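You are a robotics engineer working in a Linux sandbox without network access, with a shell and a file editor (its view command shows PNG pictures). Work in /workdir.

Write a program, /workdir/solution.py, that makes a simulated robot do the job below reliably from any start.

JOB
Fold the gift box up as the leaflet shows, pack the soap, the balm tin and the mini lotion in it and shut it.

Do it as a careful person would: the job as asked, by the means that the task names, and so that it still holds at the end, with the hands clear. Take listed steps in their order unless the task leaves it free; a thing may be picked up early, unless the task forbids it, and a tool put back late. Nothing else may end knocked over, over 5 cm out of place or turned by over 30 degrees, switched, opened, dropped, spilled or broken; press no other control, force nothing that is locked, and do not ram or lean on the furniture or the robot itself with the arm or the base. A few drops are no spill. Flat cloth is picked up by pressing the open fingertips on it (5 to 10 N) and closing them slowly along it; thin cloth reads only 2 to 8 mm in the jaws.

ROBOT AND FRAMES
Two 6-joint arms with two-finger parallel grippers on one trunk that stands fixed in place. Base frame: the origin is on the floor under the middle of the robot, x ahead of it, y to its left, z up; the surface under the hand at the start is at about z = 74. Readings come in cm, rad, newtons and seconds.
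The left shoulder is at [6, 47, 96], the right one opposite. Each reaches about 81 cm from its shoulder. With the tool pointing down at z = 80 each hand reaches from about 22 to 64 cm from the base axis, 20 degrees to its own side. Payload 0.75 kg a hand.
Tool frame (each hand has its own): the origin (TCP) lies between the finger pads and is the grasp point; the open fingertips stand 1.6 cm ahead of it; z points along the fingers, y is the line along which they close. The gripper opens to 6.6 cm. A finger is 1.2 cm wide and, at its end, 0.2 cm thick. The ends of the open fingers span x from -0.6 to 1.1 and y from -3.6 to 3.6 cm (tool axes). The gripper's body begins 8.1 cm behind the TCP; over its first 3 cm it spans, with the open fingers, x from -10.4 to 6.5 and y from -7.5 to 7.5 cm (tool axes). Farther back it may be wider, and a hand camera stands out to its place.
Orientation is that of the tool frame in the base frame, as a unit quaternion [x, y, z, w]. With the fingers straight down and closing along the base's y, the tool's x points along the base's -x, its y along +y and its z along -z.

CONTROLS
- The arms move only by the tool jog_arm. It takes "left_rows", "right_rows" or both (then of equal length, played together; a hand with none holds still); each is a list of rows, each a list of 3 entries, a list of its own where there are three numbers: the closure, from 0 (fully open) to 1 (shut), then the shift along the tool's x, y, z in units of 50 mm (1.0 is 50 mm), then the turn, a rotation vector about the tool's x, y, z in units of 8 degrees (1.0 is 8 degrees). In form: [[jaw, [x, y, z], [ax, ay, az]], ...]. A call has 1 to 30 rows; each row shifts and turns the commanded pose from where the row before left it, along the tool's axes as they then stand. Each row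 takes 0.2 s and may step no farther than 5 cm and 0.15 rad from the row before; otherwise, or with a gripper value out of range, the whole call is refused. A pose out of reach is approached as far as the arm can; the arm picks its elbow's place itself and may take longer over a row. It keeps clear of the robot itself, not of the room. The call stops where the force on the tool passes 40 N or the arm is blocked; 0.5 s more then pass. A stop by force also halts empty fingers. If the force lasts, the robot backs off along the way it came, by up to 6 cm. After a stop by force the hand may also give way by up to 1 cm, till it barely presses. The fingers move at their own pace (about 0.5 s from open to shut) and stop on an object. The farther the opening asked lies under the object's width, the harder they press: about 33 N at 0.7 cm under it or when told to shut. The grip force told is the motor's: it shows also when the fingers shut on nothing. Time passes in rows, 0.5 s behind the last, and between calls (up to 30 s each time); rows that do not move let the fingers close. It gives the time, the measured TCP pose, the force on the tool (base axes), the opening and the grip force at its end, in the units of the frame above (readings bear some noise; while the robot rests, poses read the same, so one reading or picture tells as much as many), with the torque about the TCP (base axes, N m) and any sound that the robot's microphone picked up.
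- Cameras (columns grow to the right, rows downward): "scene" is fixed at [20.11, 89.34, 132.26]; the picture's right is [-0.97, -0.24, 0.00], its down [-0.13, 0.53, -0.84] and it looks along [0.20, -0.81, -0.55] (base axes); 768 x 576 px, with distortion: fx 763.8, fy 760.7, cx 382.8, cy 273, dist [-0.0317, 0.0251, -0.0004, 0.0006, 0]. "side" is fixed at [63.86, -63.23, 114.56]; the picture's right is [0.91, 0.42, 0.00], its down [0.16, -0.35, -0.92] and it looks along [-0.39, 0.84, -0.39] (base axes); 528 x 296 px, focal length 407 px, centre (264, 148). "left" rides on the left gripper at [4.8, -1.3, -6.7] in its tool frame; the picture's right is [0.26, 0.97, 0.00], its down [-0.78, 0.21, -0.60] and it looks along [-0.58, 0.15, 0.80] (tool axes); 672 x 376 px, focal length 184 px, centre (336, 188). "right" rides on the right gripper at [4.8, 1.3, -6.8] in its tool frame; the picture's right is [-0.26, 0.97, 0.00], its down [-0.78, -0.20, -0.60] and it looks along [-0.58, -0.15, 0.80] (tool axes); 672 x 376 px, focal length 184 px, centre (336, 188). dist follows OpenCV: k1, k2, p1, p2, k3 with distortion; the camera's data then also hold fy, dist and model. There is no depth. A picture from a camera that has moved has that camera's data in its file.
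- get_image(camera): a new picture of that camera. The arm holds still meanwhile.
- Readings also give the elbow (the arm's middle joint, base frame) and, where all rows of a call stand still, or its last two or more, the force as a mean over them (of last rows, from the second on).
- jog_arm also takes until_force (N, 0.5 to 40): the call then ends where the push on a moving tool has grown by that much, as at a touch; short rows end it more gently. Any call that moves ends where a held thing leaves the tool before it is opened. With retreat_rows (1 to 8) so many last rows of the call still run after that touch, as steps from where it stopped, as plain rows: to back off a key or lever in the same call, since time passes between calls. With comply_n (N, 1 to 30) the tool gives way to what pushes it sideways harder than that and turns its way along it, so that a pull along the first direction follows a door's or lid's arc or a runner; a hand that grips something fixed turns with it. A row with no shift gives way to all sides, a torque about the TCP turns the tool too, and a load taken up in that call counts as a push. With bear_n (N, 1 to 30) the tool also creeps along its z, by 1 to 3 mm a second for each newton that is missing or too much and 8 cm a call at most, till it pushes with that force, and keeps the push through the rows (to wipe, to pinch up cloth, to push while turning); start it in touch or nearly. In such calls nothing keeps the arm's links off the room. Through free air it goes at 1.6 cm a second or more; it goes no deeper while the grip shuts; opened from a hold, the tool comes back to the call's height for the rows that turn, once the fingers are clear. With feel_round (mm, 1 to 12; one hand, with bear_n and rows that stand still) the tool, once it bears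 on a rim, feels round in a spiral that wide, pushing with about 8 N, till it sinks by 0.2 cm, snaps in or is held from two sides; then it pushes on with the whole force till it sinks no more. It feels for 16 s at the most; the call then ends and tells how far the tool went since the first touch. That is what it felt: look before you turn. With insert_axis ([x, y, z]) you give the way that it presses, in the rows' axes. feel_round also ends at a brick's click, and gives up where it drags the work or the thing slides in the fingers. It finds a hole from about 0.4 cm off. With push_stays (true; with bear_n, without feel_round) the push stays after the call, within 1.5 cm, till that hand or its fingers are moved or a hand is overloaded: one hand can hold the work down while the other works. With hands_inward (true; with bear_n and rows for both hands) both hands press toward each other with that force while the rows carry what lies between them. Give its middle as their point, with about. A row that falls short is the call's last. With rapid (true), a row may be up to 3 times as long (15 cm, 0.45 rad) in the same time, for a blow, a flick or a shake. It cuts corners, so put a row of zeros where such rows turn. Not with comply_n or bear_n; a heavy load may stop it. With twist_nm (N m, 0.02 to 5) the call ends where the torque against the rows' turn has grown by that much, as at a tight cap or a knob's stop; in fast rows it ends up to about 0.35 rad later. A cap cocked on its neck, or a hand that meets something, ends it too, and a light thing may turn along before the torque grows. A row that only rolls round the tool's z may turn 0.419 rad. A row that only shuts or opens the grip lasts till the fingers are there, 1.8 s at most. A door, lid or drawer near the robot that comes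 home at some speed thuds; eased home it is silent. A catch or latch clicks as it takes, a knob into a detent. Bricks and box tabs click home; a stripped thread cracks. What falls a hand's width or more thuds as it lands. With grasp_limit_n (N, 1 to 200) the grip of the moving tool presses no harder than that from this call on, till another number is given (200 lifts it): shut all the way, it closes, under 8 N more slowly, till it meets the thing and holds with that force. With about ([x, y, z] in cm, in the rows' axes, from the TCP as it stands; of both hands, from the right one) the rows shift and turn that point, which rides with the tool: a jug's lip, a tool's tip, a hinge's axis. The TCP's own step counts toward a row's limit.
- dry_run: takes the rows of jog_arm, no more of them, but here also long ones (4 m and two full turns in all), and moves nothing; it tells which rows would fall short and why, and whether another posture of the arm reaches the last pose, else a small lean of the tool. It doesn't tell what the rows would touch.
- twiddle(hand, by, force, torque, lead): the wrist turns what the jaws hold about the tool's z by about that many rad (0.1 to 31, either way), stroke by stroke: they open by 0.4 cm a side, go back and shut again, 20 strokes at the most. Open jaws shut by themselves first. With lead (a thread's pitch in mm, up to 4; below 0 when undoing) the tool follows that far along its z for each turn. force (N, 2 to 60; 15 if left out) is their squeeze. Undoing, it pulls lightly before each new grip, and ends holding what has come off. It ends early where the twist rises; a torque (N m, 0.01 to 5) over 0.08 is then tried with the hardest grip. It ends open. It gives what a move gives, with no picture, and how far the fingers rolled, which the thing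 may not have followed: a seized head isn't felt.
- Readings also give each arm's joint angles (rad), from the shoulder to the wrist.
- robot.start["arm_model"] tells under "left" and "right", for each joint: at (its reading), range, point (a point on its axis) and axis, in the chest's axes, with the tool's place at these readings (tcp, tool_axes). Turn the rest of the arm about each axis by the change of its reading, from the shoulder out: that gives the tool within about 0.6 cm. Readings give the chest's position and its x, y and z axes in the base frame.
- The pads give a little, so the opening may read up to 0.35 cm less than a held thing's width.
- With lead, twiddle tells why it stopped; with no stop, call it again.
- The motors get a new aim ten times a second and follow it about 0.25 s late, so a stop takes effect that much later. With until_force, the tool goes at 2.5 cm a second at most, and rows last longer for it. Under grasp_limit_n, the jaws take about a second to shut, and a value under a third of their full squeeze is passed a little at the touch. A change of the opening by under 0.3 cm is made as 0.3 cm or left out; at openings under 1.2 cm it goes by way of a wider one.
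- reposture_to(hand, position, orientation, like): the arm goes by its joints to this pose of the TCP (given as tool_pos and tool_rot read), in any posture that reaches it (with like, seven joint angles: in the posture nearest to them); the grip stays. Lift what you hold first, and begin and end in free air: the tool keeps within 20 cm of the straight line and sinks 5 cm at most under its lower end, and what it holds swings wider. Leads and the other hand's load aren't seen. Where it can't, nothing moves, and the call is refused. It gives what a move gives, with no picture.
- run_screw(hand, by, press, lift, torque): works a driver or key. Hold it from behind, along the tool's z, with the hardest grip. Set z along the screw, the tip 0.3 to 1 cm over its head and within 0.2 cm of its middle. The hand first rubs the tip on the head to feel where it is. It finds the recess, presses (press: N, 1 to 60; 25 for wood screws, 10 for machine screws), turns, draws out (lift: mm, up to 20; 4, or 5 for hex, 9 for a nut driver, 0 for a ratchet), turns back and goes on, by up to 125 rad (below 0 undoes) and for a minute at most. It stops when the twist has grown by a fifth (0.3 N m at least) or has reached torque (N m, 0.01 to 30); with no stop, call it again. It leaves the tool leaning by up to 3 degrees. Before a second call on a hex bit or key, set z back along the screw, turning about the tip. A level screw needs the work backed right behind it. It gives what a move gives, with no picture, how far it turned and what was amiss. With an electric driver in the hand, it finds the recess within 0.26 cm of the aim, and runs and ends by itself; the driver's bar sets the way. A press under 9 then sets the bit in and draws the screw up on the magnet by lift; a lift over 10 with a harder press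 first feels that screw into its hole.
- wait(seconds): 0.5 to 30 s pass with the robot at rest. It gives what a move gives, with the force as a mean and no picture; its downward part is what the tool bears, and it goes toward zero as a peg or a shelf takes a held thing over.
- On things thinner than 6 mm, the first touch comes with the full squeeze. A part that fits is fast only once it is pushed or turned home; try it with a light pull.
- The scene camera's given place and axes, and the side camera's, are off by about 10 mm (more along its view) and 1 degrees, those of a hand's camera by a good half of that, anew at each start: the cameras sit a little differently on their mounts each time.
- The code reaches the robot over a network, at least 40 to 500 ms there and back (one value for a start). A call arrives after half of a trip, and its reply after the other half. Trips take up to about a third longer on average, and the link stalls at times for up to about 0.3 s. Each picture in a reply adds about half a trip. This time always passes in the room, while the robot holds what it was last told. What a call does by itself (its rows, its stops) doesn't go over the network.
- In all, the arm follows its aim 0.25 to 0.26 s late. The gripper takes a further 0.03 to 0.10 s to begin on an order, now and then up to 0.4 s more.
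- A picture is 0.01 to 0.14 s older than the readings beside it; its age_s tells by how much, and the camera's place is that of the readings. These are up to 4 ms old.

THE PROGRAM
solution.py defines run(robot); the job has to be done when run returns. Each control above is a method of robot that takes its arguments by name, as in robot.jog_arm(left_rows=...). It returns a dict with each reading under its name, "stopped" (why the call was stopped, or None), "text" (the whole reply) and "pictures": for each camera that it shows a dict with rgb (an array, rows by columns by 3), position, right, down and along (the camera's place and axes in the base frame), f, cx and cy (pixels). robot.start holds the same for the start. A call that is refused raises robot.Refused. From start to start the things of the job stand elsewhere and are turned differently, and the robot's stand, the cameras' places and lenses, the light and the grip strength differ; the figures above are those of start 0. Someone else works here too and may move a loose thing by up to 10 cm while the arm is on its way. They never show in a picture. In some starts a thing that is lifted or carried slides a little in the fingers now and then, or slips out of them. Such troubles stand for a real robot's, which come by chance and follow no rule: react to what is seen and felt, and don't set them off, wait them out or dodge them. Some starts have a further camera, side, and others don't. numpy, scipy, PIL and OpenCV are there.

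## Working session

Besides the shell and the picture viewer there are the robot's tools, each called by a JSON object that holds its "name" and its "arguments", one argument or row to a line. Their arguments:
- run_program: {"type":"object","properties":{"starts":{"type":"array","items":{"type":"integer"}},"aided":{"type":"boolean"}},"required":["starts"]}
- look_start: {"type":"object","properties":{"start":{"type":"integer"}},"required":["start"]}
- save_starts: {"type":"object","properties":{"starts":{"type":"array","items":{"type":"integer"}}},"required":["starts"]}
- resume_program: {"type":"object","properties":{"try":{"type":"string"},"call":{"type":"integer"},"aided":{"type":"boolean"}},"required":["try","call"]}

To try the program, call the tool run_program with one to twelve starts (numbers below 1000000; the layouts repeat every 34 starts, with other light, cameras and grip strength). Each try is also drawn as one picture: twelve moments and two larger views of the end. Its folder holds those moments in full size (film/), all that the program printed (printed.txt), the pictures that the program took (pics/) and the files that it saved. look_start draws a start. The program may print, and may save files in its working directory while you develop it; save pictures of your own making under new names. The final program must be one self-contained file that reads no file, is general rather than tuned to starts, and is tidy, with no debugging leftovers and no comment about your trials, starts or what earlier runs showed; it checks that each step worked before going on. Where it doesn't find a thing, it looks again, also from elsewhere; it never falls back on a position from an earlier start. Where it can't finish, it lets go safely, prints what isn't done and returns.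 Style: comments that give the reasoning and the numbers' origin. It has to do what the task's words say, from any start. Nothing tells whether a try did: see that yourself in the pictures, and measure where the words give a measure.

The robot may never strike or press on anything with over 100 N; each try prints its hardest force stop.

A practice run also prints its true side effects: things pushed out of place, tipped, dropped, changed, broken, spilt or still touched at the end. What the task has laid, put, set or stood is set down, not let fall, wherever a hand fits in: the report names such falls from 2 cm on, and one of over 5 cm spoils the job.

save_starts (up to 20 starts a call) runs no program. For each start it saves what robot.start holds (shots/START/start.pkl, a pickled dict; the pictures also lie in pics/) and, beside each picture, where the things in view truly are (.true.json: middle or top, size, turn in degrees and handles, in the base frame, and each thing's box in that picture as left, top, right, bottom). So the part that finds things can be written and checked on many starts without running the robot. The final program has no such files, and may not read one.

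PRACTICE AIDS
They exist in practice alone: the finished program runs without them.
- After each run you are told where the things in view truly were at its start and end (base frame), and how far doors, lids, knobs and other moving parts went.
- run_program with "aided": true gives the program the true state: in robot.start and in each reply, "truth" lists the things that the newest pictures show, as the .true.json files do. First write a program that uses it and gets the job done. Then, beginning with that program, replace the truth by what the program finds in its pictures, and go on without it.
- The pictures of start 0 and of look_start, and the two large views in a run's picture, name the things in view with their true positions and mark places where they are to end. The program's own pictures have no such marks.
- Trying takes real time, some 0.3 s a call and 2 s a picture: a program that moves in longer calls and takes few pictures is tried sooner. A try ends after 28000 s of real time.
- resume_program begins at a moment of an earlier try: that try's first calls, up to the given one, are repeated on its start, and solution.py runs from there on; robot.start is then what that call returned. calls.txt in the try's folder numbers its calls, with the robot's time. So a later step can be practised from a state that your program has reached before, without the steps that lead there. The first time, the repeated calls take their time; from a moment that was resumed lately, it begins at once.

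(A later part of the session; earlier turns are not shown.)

{"name": "run_program", "arguments": {
  "starts": [403,437,471,505,539,427,461,433],
  "aided": true
}}

```text
start 403: the program ran to its end; ended at 801 s after 392 calls; force stops 0; side effects: none; picture: runs/127_start403/film.png
truly, at the start (base frame, cm): gift box middle [42.0, 16.3, 74.1], turned -28.0 degrees; soap middle [45.0, -11.5, 75.9], turned 117.0 degrees; gift box inside top [42.1, 16.4, 74.3], turned -28.0 degrees; balm tin middle [52.9, -7.4, 75.8], turned 101.0 degrees; mini lotion middle [61.4, -5.3, 75.9], turned -164.0 degrees; parts board middle [53.2, -8.3, 74.4], turned 111.0 degrees; gift box inner wall middle [35.0, 3.3, 74.1], turned to 0.0 degrees (shut 90.0, open 0.0); gift box right front ear middle [47.2, 2.7, 74.1], turned to -0.0 degrees (shut 90.0, open 0.0); gift box wall top middle [36.3, 5.6, 74.1], turned to -0.0 degrees (shut 90.0, open 0.0); gift box left front ear middle [27.8, 13.1, 74.1], turned to -0.0 degrees (shut 90.0, open 0.0); gift box front wall middle [37.6, 8.1, 74.1], turned to -0.0 degrees (shut 90.0, open 0.0); gift box left side middle [32.2, 21.5, 74.1], turned to 0.0 degrees (shut 90.0, open 0.0); gift box right side middle [51.8, 11.0, 74.1], turned to 0.0 degrees (shut 90.0, open 0.0); gift box left back ear middle [36.6, 29.7, 74.1], turned to 0.0 degrees (shut 90.0, open 0.0); gift box back wall middle [46.4, 24.5, 74.1], turned to -0.0 degrees (shut 90.0, open 0.0); gift box left lid wing middle [41.9, 37.2, 74.1], turned to 0.0 degrees (shut 90.0, open 0.0)
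truly, at the end (base frame, cm): gift box middle [39.1, 17.3, 74.1], turned 14.0 degrees; soap middle [36.6, 15.2, 75.4], turned -167.0 degrees; gift box inside top [39.1, 17.4, 74.3], turned 14.0 degrees; balm tin middle [43.8, 17.3, 75.3], turned -167.0 degrees; mini lotion middle [39.1, 21.6, 75.4], turned -76.0 degrees; gift box back wall middle [37.4, 24.1, 76.6], turned to 87.4 degrees (shut 90.0, open 0.0); gift box left back ear middle [31.7, 22.2, 76.6], turned to 89.4 degrees (shut 90.0, open 0.0); gift box right back ear middle [43.3, 25.1, 76.6], turned to 89.4 degrees (shut 90.0, open 0.0); gift box lid middle [39.0, 18.0, 78.9], turned to 92.8 degrees (shut 90.0, open 0.0); gift box left lid wing middle [31.0, 15.7, 77.1], turned to 87.7 degrees (shut 90.0, open 0.0); gift box right lid wing middle [47.1, 19.7, 77.1], turned to 87.7 degrees (shut 90.0, open 0.0); gift box left side middle [30.7, 15.2, 76.6], turned to 89.2 degrees (shut 90.0, open 0.0); gift box right side middle [47.6, 19.4, 76.6], turned to 89.2 degrees (shut 90.0, open 0.0); parts board middle [53.2, -8.3, 74.4], turned 111.0 degrees; gift box wall top middle [40.7, 10.9, 79.0], turned to 86.9 degrees (shut 90.0, open 0.0); gift box lid flap middle [40.5, 11.7, 77.0], turned to 86.9 degrees (shut 90.0, open 0.0)
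truly, parts that move: gift box inner wall turns from 90 (shut) to 0 (open) degrees: 0 at the start, 0 to 109.2 on the way, 92.2 at the end; gift box right front ear turns from 90 (shut) to 0 (open) degrees: -0 at the start, -18.9 to 148.1 on the way, 89.6 at the end; gift box wall top turns from 90 (shut) to 0 (open) degrees: -0 at the start, -0.3 to 97.3 on the way, 86.9 at the end; gift box left front ear turns from 90 (shut) to 0 (open) degrees: -0 at the start, -24.8 to 150.4 on the way, 89.6 at the end; gift box front wall turns from 90 (shut) to 0 (open) degrees: -0 at the start, -2.6 to 90.6 on the way, 89.4 at the end; gift box left side turns from 90 (shut) to 0 (open) degrees: 0 at the start, 0 to 145 on the way, 89.2 at the end; gift box right side turns from 90 (shut) to 0 (open) degrees: 0 at the start, 0 to 142.8 on the way, 89.2 at the end; gift box left back ear turns from 90 (shut) to 0 (open) degrees: 0 at the start, -24.8 to 150.1 on the way, 89.4 at the end
finished

start 437: the program ran to its end; ended at 907 s after 392 calls; force stops 0; side effects: none; picture: runs/127_start437/film.png
truly, at the start (base frame, cm): gift box middle [42.0, 16.3, 74.1], turned -28.0 degrees; soap middle [45.0, -11.5, 75.9], turned 117.0 degrees; gift box inside top [42.1, 16.4, 74.3], turned -28.0 degrees; balm tin middle [52.8, -7.4, 75.8], turned 101.0 degrees; mini lotion middle [61.4, -5.3, 75.9], turned -164.0 degrees; gift box left side middle [32.3, 21.5, 74.1], turned to 0.0 degrees (shut 90.0, open 0.0); gift box back wall middle [46.4, 24.5, 74.1], turned to -0.0 degrees (shut 90.0, open 0.0); gift box left back ear middle [36.7, 29.6, 74.1], turned to 0.0 degrees (shut 90.0, open 0.0); gift box front wall middle [37.6, 8.0, 74.1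], turned to -0.0 degrees (shut 90.0, open 0.0); gift box left front ear middle [27.8, 13.1, 74.1], turned to -0.0 degrees (shut 90.0, open 0.0); gift box lid middle [50.6, 32.2, 74.1], turned to -0.0 degrees (shut 90.0, open 0.0); gift box left lid wing middle [41.9, 37.2, 74.1], turned to 0.0 degrees (shut 90.0, open 0.0); gift box inner wall middle [35.0, 3.3, 74.1], turned to 0.0 degrees (shut 90.0, open 0.0); gift box wall top middle [36.3, 5.6, 74.1], turned to -0.0 degrees (shut 90.0, open 0.0); gift box right side middle [51.8, 11.0, 74.1], turned to 0.0 degrees (shut 90.0, open 0.0); gift box right back ear middle [56.1, 19.2, 74.1], turned to 0.0 degrees (shut 90.0, open 0.0)
truly, at the end (base frame, cm): gift box middle [39.5, 17.4, 74.1], turned 14.0 degrees; soap middle [36.8, 15.3, 75.4], turned -167.0 degrees; gift box inside top [39.5, 17.6, 74.3], turned 14.0 degrees; balm tin middle [44.1, 17.2, 75.3], turned -166.0 degrees; mini lotion middle [39.1, 21.6, 75.4], turned -77.0 degrees; gift box back wall middle [37.8, 24.2, 76.6], turned to 87.6 degrees (shut 90.0, open 0.0); gift box left back ear middle [32.1, 22.3, 76.6], turned to 89.7 degrees (shut 90.0, open 0.0); gift box right back ear middle [43.7, 25.3, 76.6], turned to 89.7 degrees (shut 90.0, open 0.0); gift box lid middle [39.4, 18.1, 78.9], turned to 92.8 degrees (shut 90.0, open 0.0); gift box left lid wing middle [31.4, 15.8, 77.1], turned to 87.7 degrees (shut 90.0, open 0.0); gift box right lid wing middle [47.4, 19.8, 77.1], turned to 87.7 degrees (shut 90.0, open 0.0); gift box left side middle [31.1, 15.3, 76.6], turned to 89.2 degrees (shut 90.0, open 0.0); gift box right side middle [47.9, 19.5, 76.6], turned to 89.2 degrees (shut 90.0, open 0.0); parts board middle [53.2, -8.4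, 74.4], turned 111.0 degrees; gift box wall top middle [41.1, 11.0, 79.0], turned to 88.6 degrees (shut 90.0, open 0.0); gift box lid flap middle [40.9, 11.8, 76.9], turned to 86.9 degrees (shut 90.0, open 0.0)
truly, parts that move: gift box left side turns from 90 (shut) to 0 (open) degrees: 0 at the start, 0 to 142.5 on the way, 89.2 at the end; gift box back wall turns from 90 (shut) to 0 (open) degrees: -0 at the start, -1.3 to 90.5 on the way, 87.6 at the end; gift box left back ear turns from 90 (shut) to 0 (open) degrees: 0 at the start, -18.1 to 149.7 on the way, 89.7 at the end; gift box front wall turns from 90 (shut) to 0 (open) degrees: -0 at the start, -3.2 to 90.6 on the way, 89.4 at the end; gift box left front ear turns from 90 (shut) to 0 (open) degrees: -0 at the start, -18.1 to 149.8 on the way, 89.6 at the end; gift box lid turns from 90 (shut) to 0 (open) degrees: -0 at the start, -1.4 to 92.8 on the way, 92.8 at the end; gift box left lid wing turns from 90 (shut) to 0 (open) degrees: 0 at the start, -0.4 to 141.5 on the way, 87.7 at the end; gift box inner wall turns from 90 (shut) to 0 (open) degrees: 0 at the start, 0 to 108.9 on the way, 90.5 at the end
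finished

start 471: the program ran to its end; ended at 873 s after 434 calls; force stops 0; side effects: none; picture: runs/127_start471/film.png
truly, at the start (base frame, cm): gift box middle [42.0, 16.3, 74.1], turned -28.0 degrees; soap middle [45.0, -11.5, 75.9], turned 117.0 degrees; gift box inside top [42.1, 16.4, 74.3], turned -28.0 degrees; balm tin middle [52.9, -7.4, 75.8], turned 101.0 degrees; mini lotion middle [61.4, -5.3, 75.9], turned -164.0 degrees; gift box back wall middle [46.4, 24.5, 74.1], turned to -0.0 degrees (shut 90.0, open 0.0); gift box left back ear middle [36.6, 29.7, 74.1], turned to 0.0 degrees (shut 90.0, open 0.0); gift box lid middle [50.6, 32.2, 74.1], turned to -0.0 degrees (shut 90.0, open 0.0); gift box left side middle [32.2, 21.5, 74.1], turned to 0.0 degrees (shut 90.0, open 0.0); gift box left lid wing middle [41.9, 37.2, 74.1], turned to 0.0 degrees (shut 90.0, open 0.0); gift box right back ear middle [56.1, 19.2, 74.1], turned to 0.0 degrees (shut 90.0, open 0.0); gift box right side middle [51.8, 11.0, 74.1], turned to 0.0 degrees (shut 90.0, open 0.0); gift box right lid wing middle [59.5, 27.8, 74.1], turned to 0.0 degrees (shut 90.0, open 0.0); gift box front wall middle [37.6, 8.1, 74.1], turned to -0.0 degrees (shut 90.0, open 0.0); gift box lid flap middle [54.5, 39.6, 74.1], turned to 0.0 degrees (shut 90.0, open 0.0); gift box left front ear middle [27.8, 13.1, 74.1], turned to -0.0 degrees (shut 90.0, open 0.0)
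truly, at the end (base frame, cm): gift box middle [38.8, 17.5, 74.1], turned 15.0 degrees; soap middle [36.2, 15.1, 75.4], turned -168.0 degrees; gift box inside top [38.8, 17.6, 74.3], turned 15.0 degrees; balm tin middle [43.5, 17.3, 75.3], turned -166.0 degrees; mini lotion middle [38.6, 21.5, 75.4], turned -75.0 degrees; gift box back wall middle [37.0, 24.3, 76.6], turned to 87.3 degrees (shut 90.0, open 0.0); gift box left back ear middle [31.4, 22.4, 76.6], turned to 89.4 degrees (shut 90.0, open 0.0); gift box right back ear middle [42.9, 25.4, 76.6], turned to 89.4 degrees (shut 90.0, open 0.0); gift box lid middle [38.6, 18.2, 79.0], turned to 92.6 degrees (shut 90.0, open 0.0); gift box left lid wing middle [30.7, 15.8, 77.2], turned to 87.7 degrees (shut 90.0, open 0.0); gift box right lid wing middle [46.7, 20.0, 77.2], turned to 87.7 degrees (shut 90.0, open 0.0); gift box left side middle [30.4, 15.3, 76.6], turned to 89.2 degrees (shut 90.0, open 0.0); gift box right side middle [47.2, 19.7, 76.6], turned to 89.2 degrees (shut 90.0, open 0.0); parts board middle [53.2, -8.3, 74.4], turned 111.0 degrees; gift box wall top middle [40.5, 11.1, 79.0], turned to 87.9 degrees (shut 90.0, open 0.0); gift box lid flap middle [40.3, 11.9, 77.0], turned to 87.0 degrees (shut 90.0, open 0.0)
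truly, parts that move: gift box back wall turns from 90 (shut) to 0 (open) degrees: -0 at the start, -1.4 to 90.5 on the way, 87.3 at the end; gift box left back ear turns from 90 (shut) to 0 (open) degrees: 0 at the start, -21.4 to 149.8 on the way, 89.4 at the end; gift box lid turns from 90 (shut) to 0 (open) degrees: -0 at the start, -0.3 to 92.6 on the way, 92.6 at the end; gift box left side turns from 90 (shut) to 0 (open) degrees: 0 at the start, 0 to 143.7 on the way, 89.2 at the end; gift box left lid wing turns from 90 (shut) to 0 (open) degrees: 0 at the start, -0.2 to 144.5 on the way, 87.7 at the end; gift box right back ear turns from 90 (shut) to 0 (open) degrees: 0 at the start, -13.2 to 149.3 on the way, 89.4 at the end; gift box right side turns from 90 (shut) to 0 (open) degrees: 0 at the start, 0 to 140.8 on the way, 89.2 at the end; gift box right lid wing turns from 90 (shut) to 0 (open) degrees: 0 at the start, 0 to 143.5 on the way, 87.7 at the end
finished

start 505: the program ran to its end; ended at 920 s after 438 calls; force stops 0; side effects: none; picture: runs/127_start505/film.png
truly, at the start (base frame, cm): gift box middle [42.0, 16.3, 74.1], turned -28.0 degrees; soap middle [45.0, -11.5, 75.9], turned 117.0 degrees; gift box inside top [42.1, 16.4, 74.3], turned -28.0 degrees; balm tin middle [52.9, -7.4, 75.8], turned 101.0 degrees; mini lotion middle [61.4, -5.3, 75.9], turned -164.0 degrees; gift box left front ear middle [27.8, 13.1, 74.1], turned to -0.0 degrees (shut 90.0, open 0.0); gift box left side middle [32.2, 21.5, 74.1], turned to 0.0 degrees (shut 90.0, open 0.0); gift box front wall middle [37.6, 8.1, 74.1], turned to -0.0 degrees (shut 90.0, open 0.0); gift box wall top middle [36.3, 5.6, 74.1], turned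 to -0.0 degrees (shut 90.0, open 0.0); gift box inner wall middle [35.0, 3.3, 74.1], turned to 0.0 degrees (shut 90.0, open 0.0); gift box left back ear middle [36.6, 29.7, 74.1], turned to 0.0 degrees (shut 90.0, open 0.0); gift box back wall middle [46.4, 24.5, 74.1], turned to -0.0 degrees (shut 90.0, open 0.0); gift box right front ear middle [47.2, 2.7, 74.1], turned to -0.0 degrees (shut 90.0, open 0.0); gift box right side middle [51.8, 11.0, 74.1], turned to 0.0 degrees (shut 90.0, open 0.0); parts board middle [53.2, -8.3, 74.4], turned 111.0 degrees; gift box right back ear middle [56.1, 19.2, 74.1], turned to 0.0 degrees (shut 90.0, open 0.0)
truly, at the end (base frame, cm): gift box middle [39.6, 17.2, 74.1], turned 14.0 degrees; soap middle [36.7, 14.8, 75.4], turned -169.0 degrees; gift box inside top [39.5, 17.4, 74.3], turned 14.0 degrees; balm tin middle [44.2, 17.1, 75.3], turned -167.0 degrees; mini lotion middle [39.5, 21.2, 75.4], turned -75.0 degrees; gift box back wall middle [37.8, 24.0, 76.6], turned to 87.4 degrees (shut 90.0, open 0.0); gift box left back ear middle [32.2, 22.1, 76.6], turned to 89.4 degrees (shut 90.0, open 0.0); gift box right back ear middle [43.8, 25.1, 76.6], turned to 89.4 degrees (shut 90.0, open 0.0); gift box lid middle [39.4, 17.9, 78.9], turned to 92.9 degrees (shut 90.0, open 0.0); gift box left lid wing middle [31.5, 15.6, 77.1], turned to 87.7 degrees (shut 90.0, open 0.0); gift box left side middle [31.2, 15.1, 76.6], turned to 89.2 degrees (shut 90.0, open 0.0); gift box right lid wing middle [47.5, 19.7, 77.1], turned to 87.9 degrees (shut 90.0, open 0.0); gift box right side middle [48.0, 19.3, 76.6], turned to 89.2 degrees (shut 90.0, open 0.0); parts board middle [53.2, -8.3, 74.4], turned 111.0 degrees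; gift box wall top middle [41.2, 10.8, 79.0], turned to 88.2 degrees (shut 90.0, open 0.0); gift box lid flap middle [41.0, 11.6, 76.9], turned to 86.7 degrees (shut 90.0, open 0.0)
truly, parts that move: gift box left front ear turns from 90 (shut) to 0 (open) degrees: -0 at the start, -19.9 to 150.4 on the way, 89.6 at the end; gift box left side turns from 90 (shut) to 0 (open) degrees: 0 at the start, 0 to 143.2 on the way, 89.2 at the end; gift box front wall turns from 90 (shut) to 0 (open) degrees: -0 at the start, -4.1 to 90.6 on the way, 89.4 at the end; gift box wall top turns from 90 (shut) to 0 (open) degrees: -0 at the start, -0.3 to 97.7 on the way, 88.2 at the end; gift box inner wall turns from 90 (shut) to 0 (open) degrees: 0 at the start, 0 to 110.6 on the way, 91 at the end; gift box left back ear turns from 90 (shut) to 0 (open) degrees: 0 at the start, -19.9 to 149.3 on the way, 89.4 at the end; gift box back wall turns from 90 (shut) to 0 (open) degrees: -0 at the start, -1.3 to 90.5 on the way, 87.4 at the end; gift box right front ear turns from 90 (shut) to 0 (open) degrees: -0 at the start, -21.6 to 148.6 on the way, 89.6 at the end
finished

start 539: the program ran to its end; ended at 890 s after 401 calls; force stops 0; side effects: none; picture: runs/127_start539/film.png
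truly, at the start (base frame, cm): gift box middle [42.0, 16.3, 74.1], turned -28.0 degrees; soap middle [45.0, -11.5, 75.9], turned 117.0 degrees; gift box inside top [42.1, 16.4, 74.3], turned -28.0 degrees; balm tin middle [52.9, -7.4, 75.8], turned 101.0 degrees; mini lotion middle [61.4, -5.3, 75.9], turned -164.0 degrees; gift box left front ear middle [27.8, 13.1, 74.1], turned to -0.0 degrees (shut 90.0, open 0.0); gift box left side middle [32.2, 21.5, 74.1], turned to 0.0 degrees (shut 90.0, open 0.0); gift box front wall middle [37.6, 8.1, 74.1], turned to -0.0 degrees (shut 90.0, open 0.0); gift box wall top middle [36.3, 5.6, 74.1], turned to -0.0 degrees (shut 90.0, open 0.0); gift box inner wall middle [35.0, 3.3, 74.1], turned to 0.0 degrees (shut 90.0, open 0.0); gift box left back ear middle [36.6, 29.7, 74.1], turned to 0.0 degrees (shut 90.0, open 0.0); gift box back wall middle [46.4, 24.5, 74.1], turned to -0.0 degrees (shut 90.0, open 0.0); gift box right front ear middle [47.2, 2.7, 74.1], turned to -0.0 degrees (shut 90.0, open 0.0); parts board middle [53.2, -8.3, 74.4], turned 111.0 degrees; gift box right side middle [51.8, 11.0, 74.1], turned to 0.0 degrees (shut 90.0, open 0.0); gift box right back ear middle [56.1, 19.2, 74.1], turned to 0.0 degrees (shut 90.0, open 0.0)
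truly, at the end (base frame, cm): gift box middle [38.7, 17.3, 74.1], turned 14.0 degrees; soap middle [36.3, 15.2, 75.4], turned -166.0 degrees; gift box inside top [38.7, 17.4, 74.3], turned 14.0 degrees; balm tin middle [43.2, 17.1, 75.3], turned -166.0 degrees; mini lotion middle [38.3, 21.4, 75.4], turned -76.0 degrees; gift box back wall middle [37.0, 24.1, 76.6], turned to 87.4 degrees (shut 90.0, open 0.0); gift box left back ear middle [31.3, 22.2, 76.6], turned to 89.4 degrees (shut 90.0, open 0.0); gift box right back ear middle [42.9, 25.1, 76.6], turned to 89.4 degrees (shut 90.0, open 0.0); gift box lid middle [38.5, 18.0, 78.9], turned to 93.1 degrees (shut 90.0, open 0.0); gift box left lid wing middle [30.6, 15.6, 77.1], turned to 87.7 degrees (shut 90.0, open 0.0); gift box right lid wing middle [46.6, 19.7, 77.1], turned to 87.7 degrees (shut 90.0, open 0.0); gift box left side middle [30.3, 15.1, 76.6], turned to 89.3 degrees (shut 90.0, open 0.0); gift box right side middle [47.1, 19.4, 76.6], turned to 89.3 degrees (shut 90.0, open 0.0); parts board middle [53.2, -8.3, 74.4], turned 111.0 degrees; gift box wall top middle [40.3, 10.9, 79.0], turned to 89.4 degrees (shut 90.0, open 0.0); gift box lid flap middle [40.1, 11.7, 76.9], turned to 86.5 degrees (shut 90.0, open 0.0)
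truly, parts that move: gift box left front ear turns from 90 (shut) to 0 (open) degrees: -0 at the start, -25.8 to 150.5 on the way, 89.6 at the end; gift box left side turns from 90 (shut) to 0 (open) degrees: 0 at the start, 0 to 145.3 on the way, 89.3 at the end; gift box front wall turns from 90 (shut) to 0 (open) degrees: -0 at the start, -1.3 to 90.6 on the way, 89.4 at the end; gift box wall top turns from 90 (shut) to 0 (open) degrees: -0 at the start, -0.4 to 97.6 on the way, 89.4 at the end; gift box inner wall turns from 90 (shut) to 0 (open) degrees: 0 at the start, 0 to 110.4 on the way, 89.8 at the end; gift box left back ear turns from 90 (shut) to 0 (open) degrees: 0 at the start, -25.8 to 149.6 on the way, 89.4 at the end; gift box back wall turns from 90 (shut) to 0 (open) degrees: -0 at the start, -1.3 to 90.5 on the way, 87.4 at the end; gift box right front ear turns from 90 (shut) to 0 (open) degrees: -0 at the start, -20.7 to 149.9 on the way, 89.6 at the end
finished

start 427: the program ran to its end; ended at 985 s after 457 calls; force stops 0; side effects: none; picture: runs/127_start427/film.png
truly, at the start (base frame, cm): gift box middle [42.4, 11.0, 74.1], turned 23.0 degrees; soap middle [63.6, -17.8, 75.9], turned -59.0 degrees; gift box inside top [42.3, 11.2, 74.3], turned 23.0 degrees; balm tin middle [56.1, -22.4, 75.8], turned -75.0 degrees; mini lotion middle [47.7, -25.2, 75.9], turned 20.0 degrees; gift box left side middle [32.2, 6.8, 74.1], turned to 0.0 degrees (shut 90.0, open 0.0); gift box left back ear middle [28.6, 15.4, 74.1], turned to 0.0 degrees (shut 90.0, open 0.0); gift box left front ear middle [35.9, -2.0, 74.1], turned to -0.0 degrees (shut 90.0, open 0.0); gift box back wall middle [38.8, 19.7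, 74.1], turned to -0.0 degrees (shut 90.0, open 0.0); gift box front wall middle [46.0, 2.4, 74.1], turned to -0.0 degrees (shut 90.0, open 0.0); gift box wall top middle [47.1, -0.1, 74.1], turned to -0.0 degrees (shut 90.0, open 0.0); gift box inner wall middle [48.1, -2.6, 74.1], turned to -0.0 degrees (shut 90.0, open 0.0); gift box left lid wing middle [26.1, 24.2, 74.1], turned to 0.0 degrees (shut 90.0, open 0.0); gift box right side middle [52.6, 15.3, 74.1], turned to -0.0 degrees (shut 90.0, open 0.0); gift box lid middle [35.4, 27.8, 74.1], turned to -0.0 degrees (shut 90.0, open 0.0); gift box right back ear middle [49.0, 23.9, 74.1], turned to 0.0 degrees (shut 90.0, open 0.0)
truly, at the end (base frame, cm): gift box middle [38.4, 16.9, 74.1], turned 14.0 degrees; soap middle [36.0, 14.5, 75.4], turned 11.0 degrees; gift box inside top [38.4, 17.1, 74.3], turned 14.0 degrees; balm tin middle [42.9, 16.6, 75.3], turned 32.0 degrees; mini lotion middle [38.1, 20.7, 75.4], turned 105.0 degrees; gift box back wall middle [36.7, 23.7, 76.6], turned to 87.3 degrees (shut 90.0, open 0.0); gift box left back ear middle [31.0, 21.9, 76.6], turned to 89.4 degrees (shut 90.0, open 0.0); gift box right back ear middle [42.7, 24.7, 76.6], turned to 89.4 degrees (shut 90.0, open 0.0); gift box lid middle [38.2, 17.6, 79.0], turned to 92.2 degrees (shut 90.0, open 0.0); gift box left lid wing middle [30.3, 15.3, 77.2], turned to 87.6 degrees (shut 90.0, open 0.0); gift box right lid wing middle [46.3, 19.3, 77.2], turned to 87.9 degrees (shut 90.0, open 0.0); gift box left side middle [30.0, 14.8, 76.6], turned to 89.1 degrees (shut 90.0, open 0.0); parts board middle [55.7, -21.5, 74.4], turned -65.0 degrees; gift box right side middle [46.8, 19.0, 76.6], turned to 89.1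 degrees (shut 90.0, open 0.0); gift box wall top middle [40.0, 10.5, 79.0], turned to 83.5 degrees (shut 90.0, open 0.0); gift box lid flap middle [39.8, 11.3, 77.1], turned to 87.3 degrees (shut 90.0, open 0.0)
truly, parts that move: gift box left side turns from 90 (shut) to 0 (open) degrees: 0 at the start, 0 to 142 on the way, 89.1 at the end; gift box left back ear turns from 90 (shut) to 0 (open) degrees: 0 at the start, -16.6 to 149.7 on the way, 89.4 at the end; gift box left front ear turns from 90 (shut) to 0 (open) degrees: -0 at the start, -16.6 to 150.9 on the way, 89.6 at the end; gift box back wall turns from 90 (shut) to 0 (open) degrees: -0 at the start, -1.3 to 90.5 on the way, 87.3 at the end; gift box front wall turns from 90 (shut) to 0 (open) degrees: -0 at the start, -1.3 to 90.5 on the way, 89.4 at the end; gift box wall top turns from 90 (shut) to 0 (open) degrees: -0 at the start, -0.3 to 97.3 on the way, 83.5 at the end; gift box inner wall turns from 90 (shut) to 0 (open) degrees: -0 at the start, -0 to 110.8 on the way, 95.5 at the end; gift box left lid wing turns from 90 (shut) to 0 (open) degrees: 0 at the start, 0 to 144.7 on the way, 87.6 at the end
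finished

start 461: the program ran to its end; ended at 945 s after 405 calls; force stops 0; side effects: none; picture: runs/127_start461/film.png
truly, at the start (base frame, cm): gift box middle [42.4, 11.0, 74.1], turned 23.0 degrees; soap middle [63.6, -17.8, 75.9], turned -59.0 degrees; gift box inside top [42.3, 11.2, 74.3], turned 23.0 degrees; balm tin middle [56.1, -22.4, 75.8], turned -75.0 degrees; mini lotion middle [47.7, -25.2, 75.9], turned 20.0 degrees; parts board middle [55.7, -21.5, 74.4], turned -65.0 degrees; gift box left front ear middle [35.9, -2.0, 74.1], turned to -0.0 degrees (shut 90.0, open 0.0); gift box left side middle [32.2, 6.8, 74.1], turned to 0.0 degrees (shut 90.0, open 0.0); gift box left back ear middle [28.6, 15.4, 74.1], turned to 0.0 degrees (shut 90.0, open 0.0); gift box inner wall middle [48.1, -2.6, 74.1], turned to -0.0 degrees (shut 90.0, open 0.0); gift box wall top middle [47.1, -0.1, 74.1], turned to -0.0 degrees (shut 90.0, open 0.0); gift box front wall middle [46.0, 2.4, 74.1], turned to -0.0 degrees (shut 90.0, open 0.0); gift box back wall middle [38.8, 19.7, 74.1], turned to -0.0 degrees (shut 90.0, open 0.0); gift box left lid wing middle [26.1, 24.2, 74.1], turned to 0.0 degrees (shut 90.0, open 0.0); gift box lid middle [35.4, 27.8, 74.1], turned to -0.0 degrees (shut 90.0, open 0.0); gift box right side middle [52.6, 15.3, 74.1], turned to -0.0 degrees (shut 90.0, open 0.0)
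truly, at the end (base frame, cm): gift box middle [38.8, 17.0, 74.1], turned 14.0 degrees; soap middle [36.2, 14.4, 75.4], turned 12.0 degrees; gift box inside top [38.8, 17.1, 74.3], turned 14.0 degrees; balm tin middle [43.7, 16.8, 75.3], turned 31.0 degrees; mini lotion middle [38.3, 20.8, 75.4], turned 104.0 degrees; gift box back wall middle [37.1, 23.8, 76.6], turned to 87.4 degrees (shut 90.0, open 0.0); gift box left back ear middle [31.4, 21.9, 76.6], turned to 89.4 degrees (shut 90.0, open 0.0); gift box right back ear middle [43.0, 24.8, 76.6], turned to 89.4 degrees (shut 90.0, open 0.0); gift box lid middle [38.7, 17.7, 78.9], turned to 93.4 degrees (shut 90.0, open 0.0); gift box left lid wing middle [30.7, 15.4, 77.1], turned to 87.7 degrees (shut 90.0, open 0.0); gift box right lid wing middle [46.8, 19.4, 77.1], turned to 87.7 degrees (shut 90.0, open 0.0); gift box left side middle [30.4, 14.9, 76.6], turned to 89.3 degrees (shut 90.0, open 0.0); parts board middle [55.7, -21.5, 74.4], turned -65.0 degrees; gift box right side middle [47.3, 19.1, 76.6], turned to 89.3 degrees (shut 90.0, open 0.0); gift box wall top middle [40.4, 10.6, 78.9], turned to 91.4 degrees (shut 90.0, open 0.0); gift box lid flap middle [40.2, 11.4, 76.8], turned to 86.2 degrees (shut 90.0, open 0.0)
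truly, parts that move: gift box left front ear turns from 90 (shut) to 0 (open) degrees: -0 at the start, -20.1 to 148.9 on the way, 89.6 at the end; gift box left side turns from 90 (shut) to 0 (open) degrees: 0 at the start, -0.1 to 143.2 on the way, 89.3 at the end; gift box left back ear turns from 90 (shut) to 0 (open) degrees: 0 at the start, -20.1 to 150.7 on the way, 89.4 at the end; gift box inner wall turns from 90 (shut) to 0 (open) degrees: -0 at the start, -0 to 110.4 on the way, 87.8 at the end; gift box wall top turns from 90 (shut) to 0 (open) degrees: -0 at the start, -0.2 to 96.8 on the way, 91.4 at the end; gift box front wall turns from 90 (shut) to 0 (open) degrees: -0 at the start, -1.9 to 90.4 on the way, 89.4 at the end; gift box back wall turns from 90 (shut) to 0 (open) degrees: -0 at the start, -1.3 to 90.5 on the way, 87.4 at the end; gift box left lid wing turns from 90 (shut) to 0 (open) degrees: 0 at the start, 0 to 144 on the way, 87.7 at the end
finished

start 433: the program ran to its end; ended at 923 s after 401 calls; force stops 0; side effects: none; picture: runs/127_start433/film.png
truly, at the start (base frame, cm): gift box middle [48.7, 18.5, 74.1], turned -21.0 degrees; soap middle [63.5, -19.7, 75.9], turned -121.0 degrees; gift box inside top [48.7, 18.7, 74.3], turned -21.0 degrees; balm tin middle [55.8, -15.2, 75.8], turned -137.0 degrees; mini lotion middle [49.4, -9.1, 75.9], turned -42.0 degrees; gift box left front ear middle [34.9, 13.7, 74.1], turned to -0.0 degrees (shut 90.0, open 0.0); gift box left side middle [38.3, 22.5, 74.1], turned to 0.0 degrees (shut 90.0, open 0.0); gift box inner wall middle [43.3, 4.8, 74.1], turned to 0.0 degrees (shut 90.0, open 0.0); parts board middle [56.4, -14.4, 74.4], turned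 -127.0 degrees; gift box wall top middle [44.3, 7.3, 74.1], turned to -0.0 degrees (shut 90.0, open 0.0); gift box front wall middle [45.3, 9.8, 74.1], turned to -0.0 degrees (shut 90.0, open 0.0); gift box left back ear middle [41.7, 31.2, 74.1], turned to 0.0 degrees (shut 90.0, open 0.0); gift box back wall middle [52.0, 27.2, 74.1], turned to -0.0 degrees (shut 90.0, open 0.0); gift box right front ear middle [55.5, 5.7, 74.1], turned to -0.0 degrees (shut 90.0, open 0.0); gift box left lid wing middle [46.0, 39.3, 74.1], turned to 0.0 degrees (shut 90.0, open 0.0); gift box right side middle [59.0, 14.5, 74.1], turned to 0.0 degrees (shut 90.0, open 0.0)
truly, at the end (base frame, cm): gift box middle [40.2, 17.2, 74.1], turned 14.0 degrees; soap middle [37.7, 15.1, 75.4], turned 13.0 degrees; gift box inside top [40.1, 17.4, 74.3], turned 14.0 degrees; balm tin middle [44.8, 17.1, 75.3], turned -37.0 degrees; mini lotion middle [39.9, 21.3, 75.4], turned 105.0 degrees; gift box back wall middle [38.5, 24.0, 76.6], turned to 87.4 degrees (shut 90.0, open 0.0); gift box left back ear middle [32.8, 22.1, 76.6], turned to 89.4 degrees (shut 90.0, open 0.0); gift box right back ear middle [44.4, 25.1, 76.6], turned to 89.4 degrees (shut 90.0, open 0.0); gift box lid middle [40.0, 17.9, 78.9], turned to 93.3 degrees (shut 90.0, open 0.0); gift box left lid wing middle [32.0, 15.6, 77.1], turned to 87.7 degrees (shut 90.0, open 0.0); gift box right lid wing middle [48.1, 19.6, 77.1], turned to 87.7 degrees (shut 90.0, open 0.0); gift box left side middle [31.8, 15.1, 76.6], turned to 89.4 degrees (shut 90.0, open 0.0); gift box right side middle [48.6, 19.3, 76.6], turned to 89.4 degrees (shut 90.0, open 0.0); parts board middle [56.4, -14.4, 74.4], turned -127.0 degrees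; gift box wall top middle [41.8, 10.8, 79.0], turned to 87.6 degrees (shut 90.0, open 0.0); gift box lid flap middle [41.6, 11.6, 76.8], turned to 86.4 degrees (shut 90.0, open 0.0)
truly, parts that move: gift box left front ear turns from 90 (shut) to 0 (open) degrees: -0 at the start, -14.8 to 150.4 on the way, 89.6 at the end; gift box left side turns from 90 (shut) to 0 (open) degrees: 0 at the start, 0 to 141.6 on the way, 89.4 at the end; gift box inner wall turns from 90 (shut) to 0 (open) degrees: 0 at the start, 0 to 110.8 on the way, 91.5 at the end; gift box wall top turns from 90 (shut) to 0 (open) degrees: -0 at the start, -0.4 to 97.5 on the way, 87.6 at the end; gift box front wall turns from 90 (shut) to 0 (open) degrees: -0 at the start, -1.8 to 90.6 on the way, 89.4 at the end; gift box left back ear turns from 90 (shut) to 0 (open) degrees: 0 at the start, -14.8 to 149.8 on the way, 89.4 at the end; gift box back wall turns from 90 (shut) to 0 (open) degrees: -0 at the start, -1.3 to 90.5 on the way, 87.4 at the end; gift box right front ear turns from 90 (shut) to 0 (open) degrees: -0 at the start, -22.2 to 150.2 on the way, 89.6 at the end
finished
```

```bash
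cd /workdir; dev/sum runs/127 2>&1 | cut -c1-250; grep -E "LOWER|turn_length|shove" runs/127*/log.txt | cut -c1-130
```

```text
runs/127_start427/log.txt:#257 LOWER right 0.44 F 2,1,-0
runs/127_start427/log.txt:#284 turn_lengthwise<advance r 20.4,-35.0,8.4 e -0.1,0.1,-0.6 F 0,-0,-2 w0.00 | -0.0,0.2,0.9 bw=40 fbe=8
runs/127_start427/log.txt:#294 turn_lengthwise<advance r 23.0,-34.5,8.7 e -0.3,0.4,-0.3 F -1,1,-1 w0.00 | -0.0,0.2,0.9 bw=40 fbe=8
runs/127_start461/log.txt:#356 LOWER right 0.44 F 1,-0,1
runs/127_start471/log.txt:#383 LOWER right 0.57 F -2,-1,1
runs/127_start505/log.txt:#284 LOWER right 3.94 F 0,-1,0
```

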